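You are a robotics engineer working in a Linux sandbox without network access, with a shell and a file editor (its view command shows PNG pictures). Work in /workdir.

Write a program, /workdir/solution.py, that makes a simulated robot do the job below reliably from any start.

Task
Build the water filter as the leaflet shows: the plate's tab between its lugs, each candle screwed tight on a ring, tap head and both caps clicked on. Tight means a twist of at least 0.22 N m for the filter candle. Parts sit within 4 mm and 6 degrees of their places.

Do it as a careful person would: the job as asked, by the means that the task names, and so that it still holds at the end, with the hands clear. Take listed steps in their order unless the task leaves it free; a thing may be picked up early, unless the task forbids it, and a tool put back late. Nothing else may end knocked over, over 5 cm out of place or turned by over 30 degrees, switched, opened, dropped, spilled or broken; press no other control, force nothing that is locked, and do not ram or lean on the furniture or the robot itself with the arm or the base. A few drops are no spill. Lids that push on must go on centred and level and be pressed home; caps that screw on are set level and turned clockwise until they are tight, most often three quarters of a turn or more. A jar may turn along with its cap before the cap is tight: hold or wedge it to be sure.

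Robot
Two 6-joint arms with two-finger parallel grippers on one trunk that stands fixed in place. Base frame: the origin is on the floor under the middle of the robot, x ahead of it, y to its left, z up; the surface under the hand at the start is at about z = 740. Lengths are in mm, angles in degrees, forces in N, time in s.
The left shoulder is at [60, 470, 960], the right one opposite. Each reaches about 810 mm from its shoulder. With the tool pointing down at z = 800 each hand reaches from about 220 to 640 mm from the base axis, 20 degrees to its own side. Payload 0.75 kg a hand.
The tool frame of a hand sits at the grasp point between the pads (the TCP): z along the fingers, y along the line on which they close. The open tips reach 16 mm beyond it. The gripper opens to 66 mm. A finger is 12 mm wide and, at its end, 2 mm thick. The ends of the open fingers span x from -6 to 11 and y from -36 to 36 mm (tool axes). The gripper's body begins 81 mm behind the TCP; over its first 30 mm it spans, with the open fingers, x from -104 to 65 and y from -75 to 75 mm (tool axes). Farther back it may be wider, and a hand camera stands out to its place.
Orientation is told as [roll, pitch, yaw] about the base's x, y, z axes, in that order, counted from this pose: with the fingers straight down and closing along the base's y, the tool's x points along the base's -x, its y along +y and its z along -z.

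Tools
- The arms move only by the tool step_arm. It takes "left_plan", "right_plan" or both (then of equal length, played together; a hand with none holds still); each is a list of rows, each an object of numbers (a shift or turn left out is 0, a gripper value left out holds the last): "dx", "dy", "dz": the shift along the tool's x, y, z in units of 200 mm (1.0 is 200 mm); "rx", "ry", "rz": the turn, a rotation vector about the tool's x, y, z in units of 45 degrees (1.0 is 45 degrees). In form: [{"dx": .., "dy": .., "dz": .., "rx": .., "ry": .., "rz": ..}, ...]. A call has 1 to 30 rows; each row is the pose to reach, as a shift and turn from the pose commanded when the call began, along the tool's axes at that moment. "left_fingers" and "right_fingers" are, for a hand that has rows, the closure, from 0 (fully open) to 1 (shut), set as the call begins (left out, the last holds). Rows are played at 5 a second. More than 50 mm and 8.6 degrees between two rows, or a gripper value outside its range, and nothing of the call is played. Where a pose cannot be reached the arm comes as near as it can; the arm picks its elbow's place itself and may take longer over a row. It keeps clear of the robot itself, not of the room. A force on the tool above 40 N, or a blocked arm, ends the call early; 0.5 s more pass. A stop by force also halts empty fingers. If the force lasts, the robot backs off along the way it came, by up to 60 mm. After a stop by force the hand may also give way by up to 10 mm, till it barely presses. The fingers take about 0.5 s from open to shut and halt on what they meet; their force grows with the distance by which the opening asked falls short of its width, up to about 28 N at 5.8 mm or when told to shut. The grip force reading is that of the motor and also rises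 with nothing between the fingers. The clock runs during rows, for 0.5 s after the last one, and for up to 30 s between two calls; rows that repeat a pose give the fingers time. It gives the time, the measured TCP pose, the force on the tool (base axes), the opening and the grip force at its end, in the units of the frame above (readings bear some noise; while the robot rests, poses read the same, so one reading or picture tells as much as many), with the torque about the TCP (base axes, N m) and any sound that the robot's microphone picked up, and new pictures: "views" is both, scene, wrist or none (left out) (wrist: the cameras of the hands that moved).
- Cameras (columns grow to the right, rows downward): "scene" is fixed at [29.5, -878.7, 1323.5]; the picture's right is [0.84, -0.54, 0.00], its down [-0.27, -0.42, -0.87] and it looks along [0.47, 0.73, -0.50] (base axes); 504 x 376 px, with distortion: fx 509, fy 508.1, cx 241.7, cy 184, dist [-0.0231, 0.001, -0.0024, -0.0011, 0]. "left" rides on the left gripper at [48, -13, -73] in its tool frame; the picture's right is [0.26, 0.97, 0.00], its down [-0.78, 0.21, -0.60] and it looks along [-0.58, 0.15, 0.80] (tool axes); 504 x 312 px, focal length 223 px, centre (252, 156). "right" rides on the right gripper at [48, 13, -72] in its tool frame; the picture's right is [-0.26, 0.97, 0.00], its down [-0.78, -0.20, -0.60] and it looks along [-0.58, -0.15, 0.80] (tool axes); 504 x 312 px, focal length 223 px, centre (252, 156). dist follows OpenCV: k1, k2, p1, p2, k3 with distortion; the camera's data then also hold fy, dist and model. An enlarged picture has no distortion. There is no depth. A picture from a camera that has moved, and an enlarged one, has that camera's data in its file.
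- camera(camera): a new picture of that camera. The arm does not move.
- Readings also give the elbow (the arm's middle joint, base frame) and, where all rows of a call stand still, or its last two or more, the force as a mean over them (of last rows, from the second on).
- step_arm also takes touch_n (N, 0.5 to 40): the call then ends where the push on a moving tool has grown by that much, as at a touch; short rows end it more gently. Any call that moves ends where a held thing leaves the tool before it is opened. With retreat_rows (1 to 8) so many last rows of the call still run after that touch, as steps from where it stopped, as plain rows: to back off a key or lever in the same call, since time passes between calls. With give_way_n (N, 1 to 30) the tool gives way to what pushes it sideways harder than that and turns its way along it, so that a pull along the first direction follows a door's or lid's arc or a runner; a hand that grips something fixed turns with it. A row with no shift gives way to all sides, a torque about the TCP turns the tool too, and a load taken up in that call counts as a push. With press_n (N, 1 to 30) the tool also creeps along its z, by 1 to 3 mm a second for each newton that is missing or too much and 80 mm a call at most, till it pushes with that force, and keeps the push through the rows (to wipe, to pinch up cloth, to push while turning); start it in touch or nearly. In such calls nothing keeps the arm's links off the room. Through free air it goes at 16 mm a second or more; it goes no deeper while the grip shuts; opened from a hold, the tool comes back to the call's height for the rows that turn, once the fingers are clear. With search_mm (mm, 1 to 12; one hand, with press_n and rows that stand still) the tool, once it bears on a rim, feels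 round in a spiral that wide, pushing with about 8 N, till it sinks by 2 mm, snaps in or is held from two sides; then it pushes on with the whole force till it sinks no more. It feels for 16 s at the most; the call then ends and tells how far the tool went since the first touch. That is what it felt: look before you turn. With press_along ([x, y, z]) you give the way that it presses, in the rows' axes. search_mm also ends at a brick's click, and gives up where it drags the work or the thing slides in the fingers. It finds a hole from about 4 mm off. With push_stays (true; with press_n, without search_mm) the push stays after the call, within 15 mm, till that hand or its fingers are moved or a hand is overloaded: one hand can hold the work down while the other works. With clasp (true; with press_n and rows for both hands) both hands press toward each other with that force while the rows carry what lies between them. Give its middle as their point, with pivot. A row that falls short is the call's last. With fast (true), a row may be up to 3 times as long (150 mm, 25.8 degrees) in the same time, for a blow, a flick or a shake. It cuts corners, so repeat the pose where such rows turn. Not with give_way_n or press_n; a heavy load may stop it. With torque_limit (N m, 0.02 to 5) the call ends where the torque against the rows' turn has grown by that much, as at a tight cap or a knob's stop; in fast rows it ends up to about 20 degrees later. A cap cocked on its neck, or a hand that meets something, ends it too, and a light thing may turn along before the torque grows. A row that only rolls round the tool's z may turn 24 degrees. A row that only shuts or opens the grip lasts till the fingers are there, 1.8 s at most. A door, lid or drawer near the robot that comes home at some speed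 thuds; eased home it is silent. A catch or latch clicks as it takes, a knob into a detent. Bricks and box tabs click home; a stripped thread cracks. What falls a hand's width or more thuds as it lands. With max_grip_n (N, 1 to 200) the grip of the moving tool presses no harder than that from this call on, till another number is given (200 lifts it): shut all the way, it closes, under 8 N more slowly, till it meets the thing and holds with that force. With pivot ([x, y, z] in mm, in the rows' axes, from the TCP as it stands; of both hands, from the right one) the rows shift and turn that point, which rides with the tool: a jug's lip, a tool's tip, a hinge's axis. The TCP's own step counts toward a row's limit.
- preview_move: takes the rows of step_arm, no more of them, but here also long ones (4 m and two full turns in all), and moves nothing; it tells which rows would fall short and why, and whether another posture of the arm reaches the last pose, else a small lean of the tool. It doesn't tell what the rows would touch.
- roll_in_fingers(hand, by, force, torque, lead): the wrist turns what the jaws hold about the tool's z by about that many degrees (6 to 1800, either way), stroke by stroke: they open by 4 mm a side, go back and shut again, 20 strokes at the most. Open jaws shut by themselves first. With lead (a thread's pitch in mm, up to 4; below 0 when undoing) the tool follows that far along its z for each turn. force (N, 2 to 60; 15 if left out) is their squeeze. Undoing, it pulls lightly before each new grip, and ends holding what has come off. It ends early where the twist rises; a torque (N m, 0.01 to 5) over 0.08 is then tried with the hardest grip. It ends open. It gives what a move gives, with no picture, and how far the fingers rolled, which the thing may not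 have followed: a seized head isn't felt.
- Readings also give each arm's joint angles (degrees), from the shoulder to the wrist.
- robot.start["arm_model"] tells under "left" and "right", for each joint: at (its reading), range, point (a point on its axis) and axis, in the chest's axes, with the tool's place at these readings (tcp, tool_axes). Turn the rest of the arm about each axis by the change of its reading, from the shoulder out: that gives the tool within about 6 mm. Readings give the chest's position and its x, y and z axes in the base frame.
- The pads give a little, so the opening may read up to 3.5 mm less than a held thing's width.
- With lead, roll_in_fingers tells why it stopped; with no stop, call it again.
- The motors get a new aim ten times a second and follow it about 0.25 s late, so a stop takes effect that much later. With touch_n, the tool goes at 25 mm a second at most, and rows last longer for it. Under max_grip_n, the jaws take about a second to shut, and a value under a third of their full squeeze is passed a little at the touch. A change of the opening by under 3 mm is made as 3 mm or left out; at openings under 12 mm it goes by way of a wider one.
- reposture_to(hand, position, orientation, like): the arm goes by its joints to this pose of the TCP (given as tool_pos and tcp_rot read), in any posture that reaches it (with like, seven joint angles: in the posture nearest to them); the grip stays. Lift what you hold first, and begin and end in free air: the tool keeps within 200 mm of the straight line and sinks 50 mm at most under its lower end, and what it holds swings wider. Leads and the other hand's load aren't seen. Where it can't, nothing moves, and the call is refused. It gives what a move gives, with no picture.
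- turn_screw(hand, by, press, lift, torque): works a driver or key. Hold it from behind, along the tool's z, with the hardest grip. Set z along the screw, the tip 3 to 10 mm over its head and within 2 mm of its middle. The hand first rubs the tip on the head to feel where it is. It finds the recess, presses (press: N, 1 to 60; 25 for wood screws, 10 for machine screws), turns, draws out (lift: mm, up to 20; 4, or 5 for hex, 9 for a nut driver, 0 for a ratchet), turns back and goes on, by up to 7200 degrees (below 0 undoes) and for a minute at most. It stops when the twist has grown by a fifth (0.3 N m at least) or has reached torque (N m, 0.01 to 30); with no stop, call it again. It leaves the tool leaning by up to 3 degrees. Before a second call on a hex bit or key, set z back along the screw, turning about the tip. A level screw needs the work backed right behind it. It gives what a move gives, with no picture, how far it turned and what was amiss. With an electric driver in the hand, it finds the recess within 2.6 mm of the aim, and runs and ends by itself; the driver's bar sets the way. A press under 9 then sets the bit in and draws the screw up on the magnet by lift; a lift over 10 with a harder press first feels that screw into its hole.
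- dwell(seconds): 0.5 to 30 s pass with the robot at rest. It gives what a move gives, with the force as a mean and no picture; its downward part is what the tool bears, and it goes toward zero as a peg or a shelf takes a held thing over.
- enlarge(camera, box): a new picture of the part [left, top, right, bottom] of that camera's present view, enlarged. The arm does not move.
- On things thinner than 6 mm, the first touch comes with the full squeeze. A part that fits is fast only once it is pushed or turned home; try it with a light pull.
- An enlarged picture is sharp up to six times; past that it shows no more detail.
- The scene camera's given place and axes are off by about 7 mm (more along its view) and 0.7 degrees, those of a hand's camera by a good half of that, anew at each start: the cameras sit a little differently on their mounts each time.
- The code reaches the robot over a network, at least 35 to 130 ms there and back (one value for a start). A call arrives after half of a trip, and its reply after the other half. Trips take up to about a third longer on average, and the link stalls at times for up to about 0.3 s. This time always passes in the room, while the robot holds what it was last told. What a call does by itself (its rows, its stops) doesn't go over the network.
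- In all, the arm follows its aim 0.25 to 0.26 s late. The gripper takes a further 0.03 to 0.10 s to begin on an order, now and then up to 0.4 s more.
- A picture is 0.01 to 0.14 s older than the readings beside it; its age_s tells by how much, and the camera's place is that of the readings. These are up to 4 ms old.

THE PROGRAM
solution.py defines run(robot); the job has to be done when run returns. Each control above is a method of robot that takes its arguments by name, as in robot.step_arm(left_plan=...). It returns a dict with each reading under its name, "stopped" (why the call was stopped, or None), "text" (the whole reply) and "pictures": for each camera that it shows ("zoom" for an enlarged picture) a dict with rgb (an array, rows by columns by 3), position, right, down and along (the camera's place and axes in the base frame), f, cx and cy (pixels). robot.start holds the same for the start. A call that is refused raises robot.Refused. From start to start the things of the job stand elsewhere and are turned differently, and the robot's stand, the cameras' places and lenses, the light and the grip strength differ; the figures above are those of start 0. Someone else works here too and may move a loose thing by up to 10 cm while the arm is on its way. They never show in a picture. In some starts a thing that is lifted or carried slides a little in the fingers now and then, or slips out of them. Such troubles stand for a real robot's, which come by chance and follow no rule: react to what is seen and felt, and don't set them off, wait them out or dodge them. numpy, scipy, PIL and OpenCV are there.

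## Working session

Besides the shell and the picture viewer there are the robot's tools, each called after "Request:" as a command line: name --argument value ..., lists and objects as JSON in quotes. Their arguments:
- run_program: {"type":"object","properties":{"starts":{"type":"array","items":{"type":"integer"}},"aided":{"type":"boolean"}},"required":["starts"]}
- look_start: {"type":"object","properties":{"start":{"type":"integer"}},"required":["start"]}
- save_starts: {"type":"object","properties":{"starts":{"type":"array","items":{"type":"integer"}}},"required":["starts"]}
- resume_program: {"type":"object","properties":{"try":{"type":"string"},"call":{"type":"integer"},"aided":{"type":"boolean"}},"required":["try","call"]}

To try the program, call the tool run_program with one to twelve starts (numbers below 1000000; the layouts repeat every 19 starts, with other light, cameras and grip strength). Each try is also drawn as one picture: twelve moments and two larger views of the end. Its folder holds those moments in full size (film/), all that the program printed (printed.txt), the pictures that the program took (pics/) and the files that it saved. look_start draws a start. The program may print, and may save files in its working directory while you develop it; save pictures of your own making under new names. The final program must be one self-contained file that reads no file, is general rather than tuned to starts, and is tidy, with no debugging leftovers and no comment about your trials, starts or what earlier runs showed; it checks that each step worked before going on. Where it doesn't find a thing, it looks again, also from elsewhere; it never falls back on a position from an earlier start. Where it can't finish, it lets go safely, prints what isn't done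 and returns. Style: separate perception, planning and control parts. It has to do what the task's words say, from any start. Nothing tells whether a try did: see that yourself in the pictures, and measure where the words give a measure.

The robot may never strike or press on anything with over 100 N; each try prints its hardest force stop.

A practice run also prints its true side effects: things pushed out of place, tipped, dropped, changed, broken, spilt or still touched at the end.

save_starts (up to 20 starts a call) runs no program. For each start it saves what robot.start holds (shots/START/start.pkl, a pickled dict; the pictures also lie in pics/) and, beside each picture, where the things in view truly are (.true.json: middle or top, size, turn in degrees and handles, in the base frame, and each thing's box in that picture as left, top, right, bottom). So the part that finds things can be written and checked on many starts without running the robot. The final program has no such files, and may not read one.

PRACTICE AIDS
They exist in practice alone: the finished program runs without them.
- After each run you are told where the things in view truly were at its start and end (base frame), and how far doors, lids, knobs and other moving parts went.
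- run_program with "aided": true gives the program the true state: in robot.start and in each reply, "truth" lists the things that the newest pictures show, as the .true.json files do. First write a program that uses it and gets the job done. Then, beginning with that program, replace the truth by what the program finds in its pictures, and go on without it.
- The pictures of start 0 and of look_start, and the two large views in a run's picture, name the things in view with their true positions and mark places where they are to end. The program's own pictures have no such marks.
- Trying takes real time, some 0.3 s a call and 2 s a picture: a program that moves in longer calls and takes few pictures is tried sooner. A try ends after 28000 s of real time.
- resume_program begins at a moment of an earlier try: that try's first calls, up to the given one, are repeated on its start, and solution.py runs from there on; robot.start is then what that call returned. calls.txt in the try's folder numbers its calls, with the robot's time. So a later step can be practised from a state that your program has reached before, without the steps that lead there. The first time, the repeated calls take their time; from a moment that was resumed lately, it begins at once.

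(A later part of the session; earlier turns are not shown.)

```bash
cd /workdir; cat src2/job.py
```

```text
from work import *

# =============================================================================
# The job
# =============================================================================

ATTEMPTS = 8


def misfit(room, part, seat):
    """How far a part is beside and above its seat, and by how much it leans or is turned."""
    T = inverse(room.seat_pose(seat)) @ part.pose
    turn = norm(rot_log(T[:3, :3])) if seat.kind in KEYED else angle_between(axis_of(T), UP)
    return norm(T[:2, 3]), float(T[2, 3]), turn


def has_entered(room, part, seat):
    beside, above, turn = misfit(room, part, seat)
    return beside < 4.0 and abs(above) < seat.catch + 3.5 and turn < 6.0


def sits_well(room, part, seat, fast):
    """Whether a part is as near to its seat as it should be; one that has been felt to go fast may read less well."""
    beside, above, turn = misfit(room, part, seat)
    if fast:
        return beside < 4.0 and abs(above) < 4.0 and turn < 8.0
    return beside < 3.3 and abs(above) < 2.0 and turn < (4.0 if seat.kind in KEYED or part.shape.size < 60.0 else 1.5)


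class Job(Worker):
    """The leaflet's steps, each of which is checked and tried again if need be."""

    def steps(self):
        return ([(f"calibrating the {arm.side} arm", functools.partial(self.calibrate, arm)) for arm in self.arms]
                + [("finding the parts", self.survey), ("placing the tank", self.place_tank)]
                + [(f"fitting the {seat.kind}", functools.partial(self.install, seat)) for seat in LEAFLET])

    def next_move(self, parts, goal):
        """The first of some parts that an arm can bring nearer to the goal, and the transfer that does so."""
        for part in parts:
            self.review(part)
            transfer = next_transfer(self.room, self.arms, self.right, part, goal)
            if transfer is not None:
                return part, transfer
        self.make_room(parts[0])
        raise Setback(f"no arm could take the {parts[0].kind} where it was")

    def make_room(self, part):
        """Moves one of a part's neighbours away from it."""
        room = self.room
        for other in crowding(room, part):
            self.review(other)
            room.reserved = [*room.reserved, (HAND_ROOM, pose(part.centre))]
            transfer = next_transfer(room, self.arms, self.right, other, None)
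            room.reserved.pop()
            if transfer is not None:
                self.pick(transfer.arm, other, transfer.grasp)
                return self.set_down(transfer.arm, transfer.goal)

    def clear_lane(self, lane):
        """Moves a part that is in the tank's way, or stands up a candle that might roll; tells whether it did."""
        room, blockers = self.room, lane.blockers()
        room.reserved = lane.ground_taken()
        rolling = [part for part in room.of_kind("candle") if part.lean > 45.0]
        parts = sorted({*blockers, *rolling},
                       key=lambda part: (part not in rolling, -part.shape.size, span(self.right, part.centre)))
        if parts:
            part, transfer = self.next_move(parts, None)
            self.pick(transfer.arm, part, transfer.grasp)
            self.set_down(transfer.arm, transfer.goal)
        return bool(parts)

    def place_tank(self):
        """Slides the tank to where the right arm can reach all over it with the fingers pointing down."""
        room, tank = self.room, self.room.the("tank")
        for _ in range(16):
            if is_building_site(room, self.right, tank):
                room.reserved = ()
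                return self.study_filter()
            lane = Lane(room, self.right, self.arms)
            if not self.clear_lane(lane):
                self.drag(*lane.next_drag(self.arms))
                self.review(tank)
                self.take_rest(tank)
        raise Setback("the tank is not within reach yet")

    def fetch(self, seat):
        """Gets a part for a seat into the right hand, by way of rests on the board if need be."""
        room = self.room
        for _ in range(5):
            parts = sorted((part for part in room.of_kind(seat.kind) if not part.seat),
                           key=lambda part: span(self.right, part.centre) + 3.0 * min(part.lean, 20.0) ** 2)
            goal = seat_goal(room, seat)
            part, transfer = self.next_move(parts, goal)
            self.pick(transfer.arm, part, transfer.grasp, seat.rise if misfit(room, part, seat)[0] < 60.0 else 0.0)
            if transfer.goal is goal:
                return part
            self.set_down(transfer.arm, transfer.goal)
        raise Setback(f"the {seat.kind} is not within reach yet")

    def fit(self, part, seat):
        """Puts a part into its seat, or goes on with one that has entered it; returns it and whether it went fast."""
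        room, arm = self.room, self.right
        entered = part is not None and seat.catch > 0.0
        last_candle = seat.screws and sum(not candle.seat for candle in room.of_kind("candle")) == 1
        if last_candle or seat.kind == "barrel":
            self.study_filter()
        if entered:
            self.take_hold(arm, part, grasp_in_seat(room, arm, part, seat))
            home = shifted(arm.tool, -UP * max(misfit(room, part, seat)[1] - 1.5, 0.0))
        else:
            part = self.fetch(seat)
            home = self.insert(arm, seat)
        axis = axis_of(room.seat_pose(seat))
        try:
            if seat.screws:
                centred = self.screw(arm, home, axis, 0.0 if entered else THREAD)
                if last_candle:
                    self.centre_plate(arm, centred)
                arm.open(arm.grasp.width + 10.0)
            elif entered:
                self.press(arm, axis)
            elif seat.kind in ("barrel", "lid"):
                self.centre_on_tank(arm, seat)
            return part, seat.screws or seat.clicks and arm.clicked
        finally:
            if arm.held is not None:
                self.let_go(arm, slid(room.seat_pose(seat), arm.tool @ arm.in_hand), LOOSE)

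    def install(self, seat):
        """Fills a seat, and makes sure that the part sits well in it."""
        room, fast = self.room, False
        part = next((part for part in room.of_kind(seat.kind) if not part.seat and has_entered(room, part, seat)), None)
        if part is None or seat.catch > 0.0 or not sits_well(room, part, seat, fast):
            part, fast = self.fit(part, seat)
        if not self.inspect(self.right, part) and not fast:
            part.lost = True
            raise Setback(f"the {seat.kind} does not show in its place")
        if not sits_well(room, part, seat, fast) or seat.clicks and not fast and misfit(room, part, seat)[1] > 0.7:
            raise Setback(f"the {seat.kind} does not sit right")
        part.seat = seat
        part.rests_like(room.seat_pose(seat), SEATED)
        self.watcher.calibration.solve()

    def free_hands(self):
        """Gets both hands empty and clear of things."""
        for arm in self.arms:
            if arm.held is not None:
                with contextlib.suppress(Setback):
                    self.check_grip(arm)
            if arm not in self.parked:
                self.back_off(arm)
            if arm.held is not None:
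                self.put_away(arm)

    def persist(self, name, step):
        """Tries a step till it works; tells whether it did."""
        for attempt in range(ATTEMPTS):
            try:
                if attempt:
                    self.free_hands()
                    if self.room.board is not None:
                        self.find_lost()
                step()
                return True
            except (Setback, self.right.robot.Refused) as setback:
                print(f"While {name}: {setback}.")
        return False

    def withdraw(self):
        """Leaves whatever the hands hold on a support, and parks them."""
        for arm in self.arms:
            for action in (lambda arm: self.free_hands(), lambda arm: arm.held and self.let_down(arm), self.park):
                with contextlib.suppress(Setback, arm.robot.Refused):
                    action(arm)


def run(robot):
    job = Job(robot)
    steps = job.steps()
    while steps and job.persist(*steps[0]):
        steps.pop(0)
    job.withdraw()
    print("Not done: " + ", ".join(name for name, _ in steps) + "." if steps else "The filter is built.")
```

```bash
cd /workdir; cat src2/work.py
```

```text
from move import *

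# =============================================================================
# Control: taking, carrying and fitting parts
# =============================================================================

GRIP = {"ring": 6.0}  # N, for parts that the full grip would squash
TANK_DRAG = 4.0  # N that it takes to slide the tank
PLAY = 1.5  # mm by which the barrel and the lid can slide freely in their seats
PITCH, THREAD, STROKE = 2.0, 1080.0, 240.0  # a candle's mm a turn and degrees in all, and the degrees of one stroke
TIGHT = 0.34  # N m above the twist of a candle that runs free, which leaves a margin over the 0.22 that are asked for

# Shifts and turns of a part, one after the other, when it lands on the rim of its seat.
PECKS = ([np.zeros(6)] * 2
         + [np.r_[bearing(a) * 1.5, 0.0, 0.0, 1.5 * (-1) ** k] for k, a in enumerate((0, 180, 120, 300, 240, 60))]
         + [np.r_[bearing(a) * 3.0, 0.0, 0.0, 0.0] for a in (0, 180, 90, 270, 45, 225, 135, 315)])


def aligned(arm, goal, any_turn):
    """The tool pose near the present one that has the held part at the goal pose."""
    held = (arm.tool @ arm.in_hand)[:3, :3]
    R = rot_between(held[:, 2], axis_of(goal)) @ held if any_turn else goal[:3, :3]
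    return pose(place_of(goal), R) @ inverse(arm.in_hand)


def height_over(arm, T, axis):
    return float((place_of(arm.tool) - place_of(T)) @ axis)


class Worker(Scout):
    """The two arms at work. The right one builds; the left one brings what the right cannot reach."""

    # ----- taking

    def confirm(self, arm, part, slack, steady):
        """Measures a part that is about to be taken; a plan that was made for it holds only if it has kept still."""
        before = part.pose
        if not self.watcher.measure(arm, part, slack):
            part.lost = True
            raise Setback(f"the {part.kind} is not where it was")
        change = difference(part.pose @ part.stay.middle, before @ part.stay.middle)
        if norm(change[:3]) > steady or angle_between(axis_of(part.pose), axis_of(before)) > steady:
            raise Setback(f"the {part.kind} has moved")

    def review(self, part):
        """Looks from above whether a part and its tall neighbours are still where they were."""
        arm = self.arm_for(part.centre)
        self.look_at(arm, part, max(240.0, 2.4 * part.shape.size))
        part.renew()
        self.confirm(arm, part, 20.0, 30.0)
        for neighbour in self.watcher.missing_neighbours(arm, part.centre):
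            neighbour.lost = True
        self.find_lost()

    def approach(self, arm, part, grasp):
        """Goes to just before a grasp, measuring the part from afar and from close by where the camera shows it."""
        tool, slack = part.pose @ grasp.pose, 15.0
        arm.open()
        for distance in (min(2.0 * part.shape.size - 30.0, 130.0), min(part.shape.size + 20.0, 75.0)):
            q = posture(arm, shifted(tool, -axis_of(tool) * distance))
            if distance > 60.0 and q is not None and free_gap(self.room, arm, q) > 6.0:
                self.travel(arm, q)
                self.confirm(arm, part, slack, 0.7 * slack)
                slack = 10.0
                break
        self.travel(arm, posture(arm, grasp.drawn_back(part.pose @ grasp.pose)))
        in_view = self.watcher.share_seen(arm, part, arm.tool) > 0.25
        if in_view:
            self.confirm(arm, part, slack, 0.7 * slack)
        arm.settle(grasp.drawn_back(part.pose @ grasp.pose), 1.5, 3)
        arm.open(grasp.opening)
        if in_view and self.watcher.share_seen(arm, part, arm.tool) > 0.2:
            self.confirm(arm, part, 8.0, 3.0)

    def take_hold(self, arm, part, grasp):
        self.approach(arm, part, grasp)
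        tool = part.pose @ grasp.pose
        arm.glide(tool, step=8.0)
        arm.settle(tool, 0.8, 2)
        arm.shut(GRIP.get(part.kind, 200))
        arm.take(part, grasp)
        self.check_grip(arm)
        if arm.opening > grasp.width + (4.0 if grasp.on_wall else 1.5):
            self.let_go(arm, part.pose, LOOSE)
            raise Setback(f"the {part.kind} is askew between the fingers")

    def check_grip(self, arm):
        """Makes sure that the part is between the fingers; if it is not, it counts as lost."""
        part, width = arm.held, arm.grasp.width
        if not max(0.7 * width - 3.0, arm.empty_opening + 0.4) < arm.opening < width + 8.0:
            arm.release()
            self.lose(part, arm.tool @ arm.in_hand)
            raise Setback(f"the {part.kind} is not between the fingers")

    def lose(self, part, T):
        """Counts a part that has left the hand at pose T as lost, somewhere about the place below."""
        foot = apply(T, part.shape.skin)[:, 2].min()
        part.expect(shifted(T, -UP * max(foot - self.room.support(place_of(T)), 0.0)), LOOSE)
        part.lost = True

    def pick(self, arm, part, grasp, rise=0.0):
        self.take_hold(arm, part, grasp)
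        lifted = shifted(arm.tool, UP * max(rise, 45.0))
        arm.glide(lifted, step=8.0)
        self.check_grip(arm)
        arm.trim += np.clip(arm.line(lifted)[-1] - arm.joints, -1.5, 1.5)
        self.watcher.measure_in_hand(arm)

    # ----- carrying and leaving

    def hold_over(self, arm, goal):
        """Carries the held part to high above its goal."""
        way = way_as_held(self.room, arm, goal)
        if way is None:
            raise Setback(f"the {arm.held.kind} cannot be brought to its place as it is held")
        self.travel(arm, arm.linkage.inverse(shifted(way[1], UP * goal.rise)))
        self.check_grip(arm)
        return self.watcher.measure_in_hand(arm)

    def lower(self, arm, T, axis, beyond=7.0):
        """Goes down the axis, past pose T if need be, till the tool is held up; returns its height over T then."""
        aim = height = height_over(arm, T, axis)
        free = max(arm.force @ axis, 0.0)
        while height - aim < (2.5 if arm.force @ axis > free + 9.0 else 5.0) and height > -beyond:
            aim -= 2.5
            arm.glide(shifted(T, axis * aim))
            height = height_over(arm, T, axis)
        return height

    def let_go(self, arm, expected, spread):
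        """Opens the fingers with no push on the part, and draws them back."""
        arm.held.expect(expected, spread)
        arm.release()
        arm.glide(arm.grasp.drawn_back(arm.tool), step=10.0)

    def set_down(self, arm, goal):
        self.hold_over(arm, goal)
        tool = aligned(arm, goal.pose, goal.any_turn)
        arm.glide(shifted(tool, UP * 8.0), step=8.0)
        arm.settle(shifted(tool, UP * 6.0), 1.5, 1)
        self.lower(arm, tool, UP)
        rest = slid(tool @ arm.in_hand, arm.tool @ arm.in_hand)
        self.let_go(arm, rest, STANDING if angle_between(axis_of(rest), UP) < 1.0 else LOOSE)

    def put_away(self, arm):
        """Sets the held part down on any free place to which it can be brought as it is held."""
        part = arm.held
        if part.kind == "tank":
            return self.leave_tank(arm)
        for lean in (0.0, *OTHER_RESTS.get(part.kind, ())):
            for goal in resting_goals(self.room, arm, self.right, part, lean, 10):
                if way_as_held(self.room, arm, goal) is not None:
                    return self.set_down(arm, goal)
        return self.let_down(arm)

    def let_down(self, arm):
        """Lowers the held part straight down till it rests on something, and leaves it there."""
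        part = arm.held
        with contextlib.suppress(Setback):
            self.lower(arm, shifted(arm.tool, UP * (TABLE_TOP - lowest(arm, arm.joints))), UP)
        self.let_go(arm, arm.tool @ arm.in_hand, LOOSE)
        part.lost = True

    # ----- moving the tank

    def heave(self, arm, poses):
        """Goes through some poses with the tank in tow, and goes on after a stop that only friction has caused."""
        path = [arm.linkage.inverse(T) for T in poses]
        for _ in range(3):
            if any(q is None for q in path):
                raise Setback(f"the tank is beyond the {arm.side} arm's reach")
            onward = unit((place_of(poses[-1]) - place_of(arm.tool)) * [1.0, 1.0, 0.0])
            try:
                return arm.follow(path, push=onward * TANK_DRAG + UP * 2.0)
            except Setback:
                self.check_grip(arm)
                nearest = int(np.argmin([np.abs(q - arm.joints).max() for q in path]))
                path = path[min(nearest + 1, len(path) - 1):]
        raise Setback("the tank is stuck")

    def drag(self, arm, grasp, poses):
        """Slides the tank through some poses; the hand makes up for how it turns between the fingers."""
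        tank = self.room.the("tank")
        self.take_hold(arm, tank, grasp)
        slip = pose()
        for first in range(0, len(poses), 4):
            self.heave(arm, [T @ inverse(slip) @ grasp.pose for T in poses[first:first + 4]])
            self.check_grip(arm)
            self.watcher.measure_in_hand(arm)
            slip = inverse(slid(poses[0], arm.tool @ inverse(grasp.pose))) @ slid(poses[0], arm.tool @ arm.in_hand)
        self.leave_tank(arm)

    def leave_tank(self, arm):
        T = arm.tool @ arm.in_hand
        rest = slid(pose(UP * self.room.ground(place_of(T))), T)
        self.lower(arm, slid(rest @ arm.grasp.pose, arm.tool), UP, 2.0)
        self.let_go(arm, slid(rest, arm.tool @ arm.in_hand), LOOSE)

    # ----- fitting

    def measure_filter(self, arm, datum, steady):
        """Measures one part of the filter and has the others follow it."""
        before, stay = datum.pose, datum.stay
        found = self.watcher.measure(arm, datum, 12.0, steady)
        if datum.stay is not stay:
            self.room.move_stack(before, datum.pose, [datum])
        return found

    def gauge(self, arm):
        """Measures a clear part in the hand over the dark board, against which alone its rim shows well."""
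        for goal in dark_goals(self.room, arm, arm.held):
            if way_as_held(self.room, arm, goal) is not None and self.hold_over(arm, goal):
                return

    def hover(self, arm, seat):
        """Brings the held part to high over its seat, and makes sure of where the filter stands."""
        datum, clear = self.room.datum(), arm.held.shape.clear
        if clear:
            self.gauge(arm)
        self.hold_over(arm, seat_goal(self.room, seat))
        share = self.watcher.share_seen(arm, datum, arm.tool)
        if share > 0.15 and not self.measure_filter(arm, datum, 4.0 if clear else 2.0) and share > 0.3:
            self.lose_filter()
        goal = self.room.seat_pose(seat)
        arm.settle(shifted(aligned(arm, goal, seat.kind not in KEYED), axis_of(goal) * seat.rise), 1.5, 2)

    def hook_in(self, arm, seat, home):
        """Dips the far side of a part held by its wall into the seat, and slides it on till the near side follows."""
        foot = place_of(home @ arm.in_hand)
        near = unit((place_of(home) - foot) * [1.0, 1.0, 0.0])
        dipped = turned(home, rot(np.cross(near, UP) * 2.5), foot + near * 82.0)
        short = shifted(dipped, near * 3.5)
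        arm.settle(shifted(short, UP * (seat.entry + 14.0)), 0.6)
        arm.glide(shifted(short, UP * (seat.entry + 3.0)), step=4.0)
        arm.settle(shifted(short, UP * (seat.entry + 2.0)), 1.0, 2)
        arm.glide(shifted(dipped, UP * (seat.entry + 1.0) - near * 1.5), step=2.0)
        arm.glide(shifted(home, UP * 3.0 - near * 1.0), step=2.0)

    def peck(self, arm, seat, offset):
        """Lets the held part down once, at an offset from its seat; returns the tool's home pose if it has gone in."""
        goal, any_turn = self.room.seat_pose(seat), seat.kind not in KEYED
        axis = axis_of(goal)
        arm.glide(shifted(aligned(arm, goal, any_turn), axis * (seat.entry + 12.0)), step=10.0)
        self.check_grip(arm)
        self.watcher.measure_in_hand(arm)
        if angle_between(axis_of(arm.in_hand), axis_of(inverse(arm.grasp.pose))) > 18.0:
            raise Setback(f"the {seat.kind} has turned between the fingers")
        home = aligned(arm, nudged(goal, offset, place_of(goal)), any_turn)
        if arm.grasp.on_wall:
            self.hook_in(arm, seat, home)
        else:
            arm.settle(shifted(home, axis * (seat.entry + 8.0)), 0.5)
            arm.glide(shifted(home, axis * (seat.entry + 4.0)))
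            arm.settle(shifted(home, axis * (seat.entry + 3.0)), 0.7, 2)
        height = self.lower(arm, home, axis)
        if height <= -7.0:
            self.lose_filter()
        if seat.clicks and height < seat.entry - 1.5:
            self.press(arm, axis)
        return home if arm.clicked or height_over(arm, home, axis) < seat.inside else None

    def lift_out(self, arm, seat):
        """Lifts the held part straight up till it is clear of the filter."""
        left = seat.rise - (place_of(arm.tool @ arm.in_hand) - place_of(self.room.seat_pose(seat)))[2]
        arm.glide(shifted(arm.tool, UP * max(left, 5.0)), step=10.0)

    def insert(self, arm, seat):
        """Lets the held part down into its seat, feeling round for it if it lands on the rim."""
        self.hover(arm, seat)
        try:
            for offset in PECKS:
                home = self.peck(arm, seat, offset)
                if home is not None:
                    return home
                if arm.held.shape.clear:
                    self.lift_out(arm, seat)
                    self.hover(arm, seat)
            raise Setback(f"the {seat.kind} does not go into its place")
        except Setback:
            if arm.held is not None:
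                self.lift_out(arm, seat)
            raise

    def press(self, arm, axis):
        """Pushes harder and harder along the axis till a click is heard."""
        start, correction = arm.tool, np.zeros(6)
        for force in np.arange(9.0, 45.0, 3.0):
            if arm.clicked or arm.force @ axis > 33.0:
                break
            drift = difference(start, arm.tool)
            depth = drift[:3] @ axis
            correction += 0.5 * np.r_[drift[:3] - depth * axis, drift[3:]]
            arm.glide(shifted(nudged(start, correction, place_of(start)), -axis * (depth + 1.0)), push=-axis * force)
        return arm.clicked

    def regrip(self, arm, T):
        """Opens the fingers round the held part, winds the wrist back and takes hold again at about pose T."""
        arm.open(arm.grasp.width + 10.0)
        arm.fix_aim()
        q = arm.line(T)[-1]
        q[5] = -arm.linkage.mirror * STROKE / 2
        arm.follow(joint_line(arm.joints, q))
        arm.settle(arm.linkage.forward(q), 0.8, 2)
        arm.shut()
        self.check_grip(arm)

    def tighten(self, arm, axis, free):
        """Turns on in small steps; tells whether the twist has grown to that of a tight candle."""
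        twists = []
        for _ in range(16):
            arm.roll(0.8 if twists and twists[-1] > 0.12 else 1.5)
            twists.append(arm.moment @ axis - free)
            if len(twists) > 1 and min(twists[-2:]) > TIGHT - 0.08 and twists[-1] > TIGHT:
                return True
        return min(twists[-4:]) > TIGHT - 0.07

    def screw(self, arm, home, axis, left):
        """Screws the held candle down by about so many degrees, till it is tight; returns the home pose on its axis."""
        foot = place_of(home @ arm.in_hand)
        centred = pose(foot + axis * ((place_of(home) - foot) @ axis), rot_between(axis_of(home), -axis) @ home[:3, :3])
        running = [0.08]
        while left > -THREAD:
            if arm.linkage.mirror * arm.joints[5] > STROKE / 2 - 45.0:
                self.regrip(arm, shifted(centred, axis * max(left, 0.0) / 360.0 * PITCH))
            start, ending = arm.joints[5], left < 60.0
            if arm.aim_known:
                arm.follow([arm.joints], push=-axis * (12.0 if ending else 7.0))
            room_to_turn = STROKE / 2 + 30.0 - arm.linkage.mirror * start
            turn = min(room_to_turn, 58.0 if ending else left - 30.0)
            stopped = arm.roll(turn, 2.0 if ending else 8.3, torque_limit=0.22)
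            left -= max(abs(arm.joints[5] - start), 20.0)
            free = float(np.median(running))
            if not stopped and arm.moment @ axis < free + 0.17:
                running.append(arm.moment @ axis)
            elif self.tighten(arm, axis, free):
                return centred
        raise Setback("the candle does not get tight")

    def centre_plate(self, arm, centred):
        """Tightening pushes the plate aside in the tank; this draws it back by the held candle."""
        plate = self.room.the("plate").pose
        drift = apply(slid(plate, self.room.the("tank").pose) @ inverse(plate), place_of(centred)) - place_of(centred)
        place = place_of(centred) + 0.7 * drift * (norm(drift) < 5.0)
        with contextlib.suppress(Setback):
            arm.settle(pose([*place[:2], arm.tool[2, 3]], rot_z(0.8) @ slid(centred, arm.tool)[:3, :3]), 0.75, 3)

    def centre_on_tank(self, arm, seat):
        """Slides the held part within the play of its seat towards the tank's axis, so that the plays do not add up."""
        goal = self.room.seat_pose(seat)
        inward = (place_of(self.room.the("tank").pose) - place_of(goal)) * [1.0, 1.0, 0.0]
        home = aligned(arm, shifted(goal, inward * PLAY / max(norm(inward), PLAY)), True)
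        arm.settle(shifted(home, UP * (height_over(arm, home, UP) + 2.0)), 0.6, 2)
        self.lower(arm, home, UP)

    def inspect(self, arm, part):
        """Measures a part on the filter from two sides, and the filter with it; tells whether the part is there."""
        room, datum = self.room, self.room.datum()
        datum.renew()
        seen = 0
        for wish in TWO_SIDES:
            self.look_at(arm, part, max(140.0, 2.0 * part.shape.size), wish)
            seen += self.watcher.measure(arm, part, 8.0, 8.0)
            if not part.shape.clear and self.watcher.share_seen(arm, datum, arm.tool) > 0.2:
                before = datum.pose
                self.watcher.measure(arm, datum, 8.0, 8.0)
                room.move_stack(before, datum.pose, [datum])
        return seen > 0
```

```bash
cd /workdir; cat src2/move.py; cat src2/parts.py
```

```text
from watch import *

# =============================================================================
# Control: moving about and looking
# =============================================================================

# Sides, tilts and rolls of the looks at the tank that bring out an arm's errors.
CALIBRATION_LOOKS = [(0, 10, 0), (-30, 20, 70), (30, 30, -70), (20, 10, 130), (-20, 10, -130)]
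TWO_SIDES = [(-20.0, 10.0, 50.0), (20.0, 10.0, -50.0)]
TABLE_MIDDLE = vec(500.0, 0.0, BOARD_TOP)


class Scout:
    """The two arms as they move about and look. Only one moves at a time, while the other is parked."""

    def __init__(self, robot):
        self.left, self.right = Arm(robot, "left"), Arm(robot, "right")
        self.arms, self.room = (self.right, self.left), Room()
        self.watcher, self.parked = Watcher(self.room, self.arms), set()

    def _go(self, arm, q):
        if q is None:
            raise Setback(f"a pose is beyond the {arm.side} arm's reach")
        arm.fix_aim()
        arm.follow(route(self.room, arm, q), learn=arm.held is None)

    def park(self, arm):
        if arm not in self.parked:
            self._go(arm, posture(arm, pose([295.0, arm.linkage.shoulder[1] * 0.9, 1140.0], tool_axes(0.0))))
            self.parked.add(arm)

    def travel(self, arm, q):
        self.park(self.left if arm is self.right else self.right)
        self.parked.discard(arm)
        self._go(arm, q)

    def look(self, arm, point, distance, wish=(0.0, 10.0, 0.0)):
        if arm.held is None:
            arm.open()
        self.travel(arm, find_look(self.room, arm, point, distance, wish))

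    def look_at(self, arm, part, distance, wish=(0.0, 10.0, 0.0)):
        """Looks at a part from where other things hide little of it."""
        arm.open()
        share_seen = functools.partial(self.watcher.share_seen, arm, part)
        self.travel(arm, find_look(self.room, arm, part.centre, distance, wish, share_seen))

    def arm_for(self, point):
        """The arm that is best placed to look at a point."""
        costs = [span(arm, point) + 60.0 * (arm in self.parked) + 300.0 * (arm.held is not None) for arm in self.arms]
        return self.arms[int(np.argmin(costs))]

    # ----- calibrating

    def spot_tank(self, arm):
        """Finds the tank and its turn with an arm that is not calibrated yet."""
        tank = self.room.the("tank")
        for x, y in ((450.0, 0.0), (560.0, -150.0), (560.0, 150.0)):
            self.look(arm, vec(x, y, 800.0), 480.0, (0.0, 20.0, 0.0))
            sweep = Sweep([arm.photograph()], self.room.ground)
            for _, T in sweep.candidates(tank.shape, turns_of(pose(), 90.0), TABLE_MIDDLE, (240.0, 360.0), 2):
                near_side = unit((arm.linkage.shoulder - place_of(T)) * [1.0, 1.0, 0.0]) * 50.0
                self.look(arm, apply(T, tank.shape.centre) + near_side, 380.0)
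                fit = self.watcher.sight_tank(arm, turns_of(T, 90.0), 50.0)
                if fit is not None:
                    tank.expect(slid(pose(UP * BOARD_TOP), fit.pose), STANDING)
                    return self.watcher.calibration.add(arm, tank.stay, fit)
        raise Setback("the tank is not to be seen")

    def calibrate(self, arm):
        """Looks at the tank from several sides, and at last from the first again to be sure that it kept still."""
        tank, calibration = self.room.the("tank"), self.watcher.calibration
        arm.feel_empty_grip()
        arm.open()
        if not tank.stay.sightings:
            self.spot_tank(arm)
        target = apply(tank.pose, [30.0, 0.0, 120.0])
        postures = [find_look(self.room, arm, target, 330.0, wish) for wish in CALIBRATION_LOOKS]
        seen_from = []

        def sight(q, steady):
            self.travel(arm, q)
            fit = self.watcher.sight_tank(arm, [tank.pose], 45.0 if len(seen_from) < 2 else 25.0)
            if fit is not None and norm(apply(fit.pose, tank.shape.centre) - tank.centre) < steady:
                calibration.add(arm, tank.stay, fit)
                seen_from.append(q)
                return True
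            return False

        missed = [q for q in postures if not sight(q, 15.0 if len(seen_from) > 2 else 60.0)]
        for q in missed if len(seen_from) > 2 else ():
            sight(q, 15.0)
        if len(seen_from) < 4 or not sight(seen_from[0], 4.0):
            calibration.forget(arm)
            tank.renew()
            raise Setback("the tank has not kept still in the pictures")

    # ----- searching

    def sweep(self, points, distance=350.0):
        """Looks down on each of some points."""
        views = []
        for arm in sorted(self.arms, key=lambda arm: arm in self.parked):
            for point in [point for point in points if (point[1] > 0.0) == (arm is self.left)]:
                try:
                    self.look(arm, point, distance, (0.0, 0.0, 0.0))
                    views.append(arm.photograph())
                except Setback:
                    self.back_off(arm)
        return views

    def identify(self, part, guesses):
        """Looks at a part from two sides where a search has proposed it; tells whether it is there."""
        supposed = Part(part.kind, guesses[0], part.shape)
        arm, distance = self.arm_for(supposed.centre), max(260.0, 2.4 * part.shape.size)
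        seen = 0
        for wish in TWO_SIDES + [(0.0, 0.0, 0.0)]:
            if seen == 0:
                self.look_at(arm, supposed, distance, wish)
                seen += self.watcher.identify(arm, part, guesses)
            elif seen == 1:
                self.look_at(arm, part, distance, wish)
                seen += self.watcher.measure(arm, part, 8.0, 10.0)
        if seen == 2:
            part.lost = False
            self.take_rest(part)
        return seen == 2

    def lose_filter(self):
        for part in self.room.stack():
            part.lost = True
        raise Setback("the filter has moved")

    def study_filter(self):
        """Measures the tank from three sides, and apart from it the plate, if that is on."""
        tank, datum = self.room.the("tank"), self.room.datum()
        before, parts = datum.pose, list(dict.fromkeys([datum, tank]))
        for part in parts:
            part.renew()
        for wish in ((0.0, 0.0, 0.0), (20.0, 10.0, 80.0), (-20.0, 10.0, -80.0)):
            self.look_at(self.right, tank, 2.0 * tank.shape.size, wish)
            if not any([self.watcher.measure(self.right, part, 14.0, 8.0) for part in parts]):
                self.lose_filter()
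        self.room.move_stack(before, datum.pose, parts)

    def take_rest(self, part):
        """Trusts the level of the board or the table more than the pictures for a part that stands on it."""
        foot = place_of(part.pose)
        levels = self.room.support(foot) + vec(0.0, HOLDERS[part.kind][1] if part.kind in HOLDERS else 0.0)
        level = levels[np.abs(levels - foot[2]).argmin()]
        if part.lean < 3.0 and abs(foot[2] - level) < 3.5:
            part.rests_like(pose(UP * level), STANDING)
            self.watcher.calibration.solve()

    def search_stack(self, views, middle, half):
        """Looks for the tank with all that has been fitted to it, as one thing."""
        room, tank = self.room, self.room.the("tank")
        whole = Part("tank", tank.pose, joined([(part.shape, inverse(tank.pose) @ part.pose) for part in room.stack()]))
        for guesses in Sweep(views, room.ground).proposals("tank", whole.shape, middle, half, 2, False):
            if self.identify(whole, guesses) and whole.lean < 8.0:
                room.move_stack(tank.pose, whole.pose, [tank])
                tank.expect(whole.stay.expected, whole.stay.spread)
                tank.stay.pose = whole.pose
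                for part in room.stack():
                    part.lost = False
                return

    def search(self, views, middle, half, thorough, ground=None, fallen=None):
        """Looks for the lost parts within a rectangle, first in some views and then from close by.

        A fallen part that has none of its usual rests is looked for at any lean.
        """
        room = self.room
        if room.the("tank").lost:
            self.search_stack(views, middle, half)
        sweep, open_to_view = Sweep(views, ground or room.ground), room.stack() if thorough else []
        sweep.explain_lines(room.ground_lines())
        sweep.explain_edges([(part.shape, part.pose) for part in open_to_view if not part.lost])
        for shape, T in room.things(open_to_view) + [room.leaflet]:
            sweep.explain(shape, T)
        for kind in dict.fromkeys(INVENTORY[1:]):
            lost = [part for part in room.of_kind(kind) if part.lost and not part.seat]
            for guesses in sweep.proposals(kind, SHAPES[kind], middle, half, len(lost) + 2, thorough) if lost else ():
                if self.identify(lost[0], guesses):
                    sweep.explain(lost[0].shape, lost.pop(0).pose)
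                if not lost:
                    break
        if fallen is not None and fallen.lost:
            any(self.identify(fallen, guesses) for guesses in sweep.tumbles(fallen.kind, fallen.shape, middle, half, 3))

    def search_filter(self, part):
        """Looks for a part that may have dropped into its seat or onto the filter's top."""
        room, seat, datum = self.room, self.room.open_seat(), self.room.datum()
        if seat.kind == part.kind and self.identify(part, [shifted(room.seat_pose(seat), UP * seat.catch)]):
            return
        if datum.kind in DECKS and part.shape.size < 80.0:
            middle, views = apply(datum.pose, UP * DECKS[datum.kind]), []
            for wish in TWO_SIDES + [(0.0, 0.0, 0.0)]:
                self.look(self.right, middle, 280.0, wish)
                views.append(self.right.photograph())
            self.search(views, middle, (80.0, 80.0), True, room.deck, part)

    def table_points(self, ys):
        rows = (330.0, 470.0, 610.0)
        return [vec(x, y, BOARD_TOP) for k, y in enumerate(ys) for x in (rows if k % 2 else rows[::-1])]

    def survey(self):
        """Finds the board and the parts on it."""
        room = self.room
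        views = self.sweep(self.table_points((110.0, 280.0, 450.0, -450.0, -280.0, -110.0)))
        room.board = find_board(views, place_of(room.the("tank").pose))
        self.search(views, place_of(room.board), BOARD_HALF + [40.0, 110.0], False)
        self.find_lost()
        room.holders = [(HOLDERS[part.kind][0], part.stay) for part in room.parts if part.kind in HOLDERS]

    def find_lost(self):
        """Looks round the place where a lost part was last, and failing that all over the table."""
        tank = self.room.the("tank")
        for part in [part for part in self.room.parts if not part.seat and part.centre[:2].any()]:
            middle = vec(*part.centre[:2], BOARD_TOP)
            if part.lost and not tank.lost and norm((middle - tank.centre)[:2]) < 180.0:
                self.search_filter(part)
            if part.lost:
                self.search(self.sweep(middle + circle(90.0, count=4)), middle, (170.0, 170.0), True, None, part)
        if any(part.lost for part in self.room.parts):
            points = self.table_points((90.0, 260.0, 430.0, 580.0, -760.0, -600.0, -430.0, -260.0, -90.0))
            self.search(self.sweep(points, 320.0), TABLE_MIDDLE - [0.0, 100.0, 0.0], (260.0, 760.0), True)
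        for part in self.room.parts:
            if part.lost:
                raise Setback(f"the {part.kind} is not to be found")

    def back_off(self, arm):
        """Draws the hand back from whatever it is close to: along the fingers if it is empty, else upwards."""
        if free_gap(self.room, arm, arm.joints) < 15.0 or not arm.aim_known:
            away = -axis_of(arm.tool) if arm.held is None else UP
            with contextlib.suppress(Setback):
                arm.glide(shifted(arm.tool, away * 35.0), step=10.0)
from shapes import *

# =============================================================================
# The parts. Each part's frame has z = 0 at its foot; +x points to the tank's tap and the plate's tab.
# =============================================================================

TABLE_TOP, BOARD_TOP = 740.0, 752.0
BOARD_HALF = vec(170.0, 420.0)
TABLE_FRONT, TABLE_SEAM = -220.0, -580.0  # in the board's frame: the table's near edge, and where the next table begins
SOCKET = vec(127.6, 0.0, 0.0)
STUDS = [bearing(a) * 46.0 for a in (60.0, 300.0, 180.0)]
STUD_PROFILE = [(5.9, 17.2), (5.9, 34.5), (5.2, 35.5), (5.2, 37.2), (0.0, 37.2)]

SHAPES = {
    "tank": Shape(
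        [("white", (0, 0), [(88.7, 3), (82, 72)]),
         ("blue", (0, 0), [(82, 72), (82, 78.8)]),
         ("white", (0, 0), [(82, 78.8), (82, 185), (78.6, 185), (78.6, 79), (0, 79)]),
         ("white", SOCKET[:2], [(5.6, 67), (6.6, 80), (12.9, 91), (12.9, 125.4), (9.5, 125.4), (9.5, 111), (0, 111)]),
         ("white", SOCKET[:2], [(31.3, 5.2), (31.3, 14.3), (0, 14.3)])],
        [("blue", (80, -20.2, 171.5), (99.7, 20.2, 182.9)), ("blue", (87.7, -20.2, 182.9), (99.7, -13.8, 192.7)),
         ("blue", (87.7, 13.8, 182.9), (99.7, 20.2, 192.7)), ("white", (80, -39, 2), (164.5, 39, 5.2))]),
    "plate": Shape(
        [("blue", (0, 0), [(0, 0), (76, 0), (77, 9.6), (86, 9.6), (86, 25.7), (84.4, 25.7), (83, 17.2), (6.7, 17.2),
                           (6.7, 54), (5, 57), (0, 57)])]
        + [("white", stud[:2], STUD_PROFILE) for stud in STUDS],
        [("blue", (84, -11.7, 9.8), (103.7, 11.7, 16.3))]),
    "ring": Shape([("red", (0, 0), [(7.2, 0), (17, 0), (17, 4.6), (7.2, 4.6), (7.2, 0)])]),
    "barrel": Shape([("glass", (0, 0), [(78.5, 2), (82, 2), (82, 134.3), (78.5, 134.3)])], clear=True),
    "lid": Shape([("white", (0, 0), [(76, 0), (76, 8.4), (85, 8.4), (85, 13), (27.8, 13), (27.8, 29), (24.7, 29),
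                                     (24.7, 7.4)])]),
    "strainer": Shape([("steel", (0, 0), [(0, 0), (21, 0), (23.4, 3), (23.4, 28), (28.2, 28), (28.2, 31.6),
                                          (23.5, 31.6), (23.5, 42), (20.4, 42), (20.4, 2), (0, 2)])]),
    "candle": Shape([("white", (0, 0), [(6.5, 0), (24.5, 0), (24.5, 16.1), (23.9, 16.1)]),
                     ("beige", (0, 0), [(23.9, 16.1), (23.9, 86.8), (20.4, 97.2), (10, 101.8), (0, 103)])]),
    "dust cap": Shape([("blue", (0, 0), [(0, 0.4), (28, 0.4), (28, 11.7), (26, 16), (0, 16)])]),
    "tap head": Shape([("white", (0, 0), [(0, 0), (7.2, 0), (8.5, 2), (8.5, 12.7)]),
                       ("blue", (0, 0), [(8.5, 12.7), (14.7, 12.7), (14.7, 22.9), (11.5, 28), (0, 28)])]),
    "vent cap": Shape([("grey", (0, 0), [(0, 0), (11, 0), (11, 13.1), (8, 18), (0, 18)])]),
}

TAB = Shape(boxes=SHAPES["plate"].boxes)

# The parts in the order in which they are looked for: the large ones first, as they hide the others.
INVENTORY = (["tank", "plate", "lid", "barrel"] + ["candle"] * 3 + ["ring"] * 3
             + ["dust cap", "tap head", "strainer", "vent cap"])
KEYED = ("tank", "plate")

# The height of the level top that a part offers to things that drop onto the filter.
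DECKS = {"plate": 17.2, "lid": 13.0}

# What holds a part ready on the board, and how high it holds it.
HOLDERS = {"ring": (Shape([("", (0, 0), [(5.2, 0), (5.2, 16), (0, 16)])]), 7.5),
           "tap head": (Shape([("", (0, 0), [(13.5, 0), (13.5, 12.5), (0, 12.5)])]), 0.0)}

# The leans of a part's axis at which it can rest on a level top, besides upright.
OTHER_RESTS = {"candle": (90.5,), "strainer": (80.0, 180.0), "tap head": (90.0, 180.0), "vent cap": (90.0, 180.0),
               "dust cap": (180.0,)}


class Seat:
    """Where a part sits on its carrier, and the heights over that place at which things happen to it.

    At rise it clears all the rest, at entry it begins to slide in, below inside it cannot go astray any more,
    and at catch it meets its snap or thread.
    """

    def __init__(self, kind, carrier, place, entry, catch=0.0, rise=0.0):
        self.kind, self.carrier, self.place, self.entry, self.catch = kind, carrier, place, entry, catch
        self.rise = max(rise, entry) + 25.0
        self.inside = catch + 3.5 if entry < 18.0 else 10.0
        self.screws = kind == "candle"
        self.clicks = catch > 0.0 and not self.screws


LEAFLET = ([Seat("tap head", "tank", SOCKET + UP * 112.8, 13.0, catch=3.0),
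            Seat("plate", "tank", UP * 175.6, 10.0),
            Seat("vent cap", "plate", UP * 45.8, 11.5, catch=3.0)]
           + [Seat("ring", "plate", stud + UP * 17.0, 20.0) for stud in STUDS]
           + [Seat("candle", "plate", stud + UP * 21.8, 16.0, catch=6.3) for stud in STUDS]
           + [Seat("barrel", "plate", UP * 17.2, 9.0, rise=112.0),
              Seat("lid", "barrel", UP * 126.6, 9.0),
              Seat("strainer", "lid", UP * 1.0, 28.0),
              Seat("dust cap", "strainer", UP * 31.6, 11.0, catch=3.0)])


def rest_pose(shape, spot, lean=0.0, yaw=0.0):
    """The pose of a shape that rests on a level top with its middle over the spot."""
    T = pose(R=rot_z(yaw) @ rot_y(lean))
    middle = apply(T, shape.centre)
    lowest = apply(T, shape.hull)[:, 2].min() if lean else 0.0
    return shifted(T, spot - [middle[0], middle[1], lowest])
```

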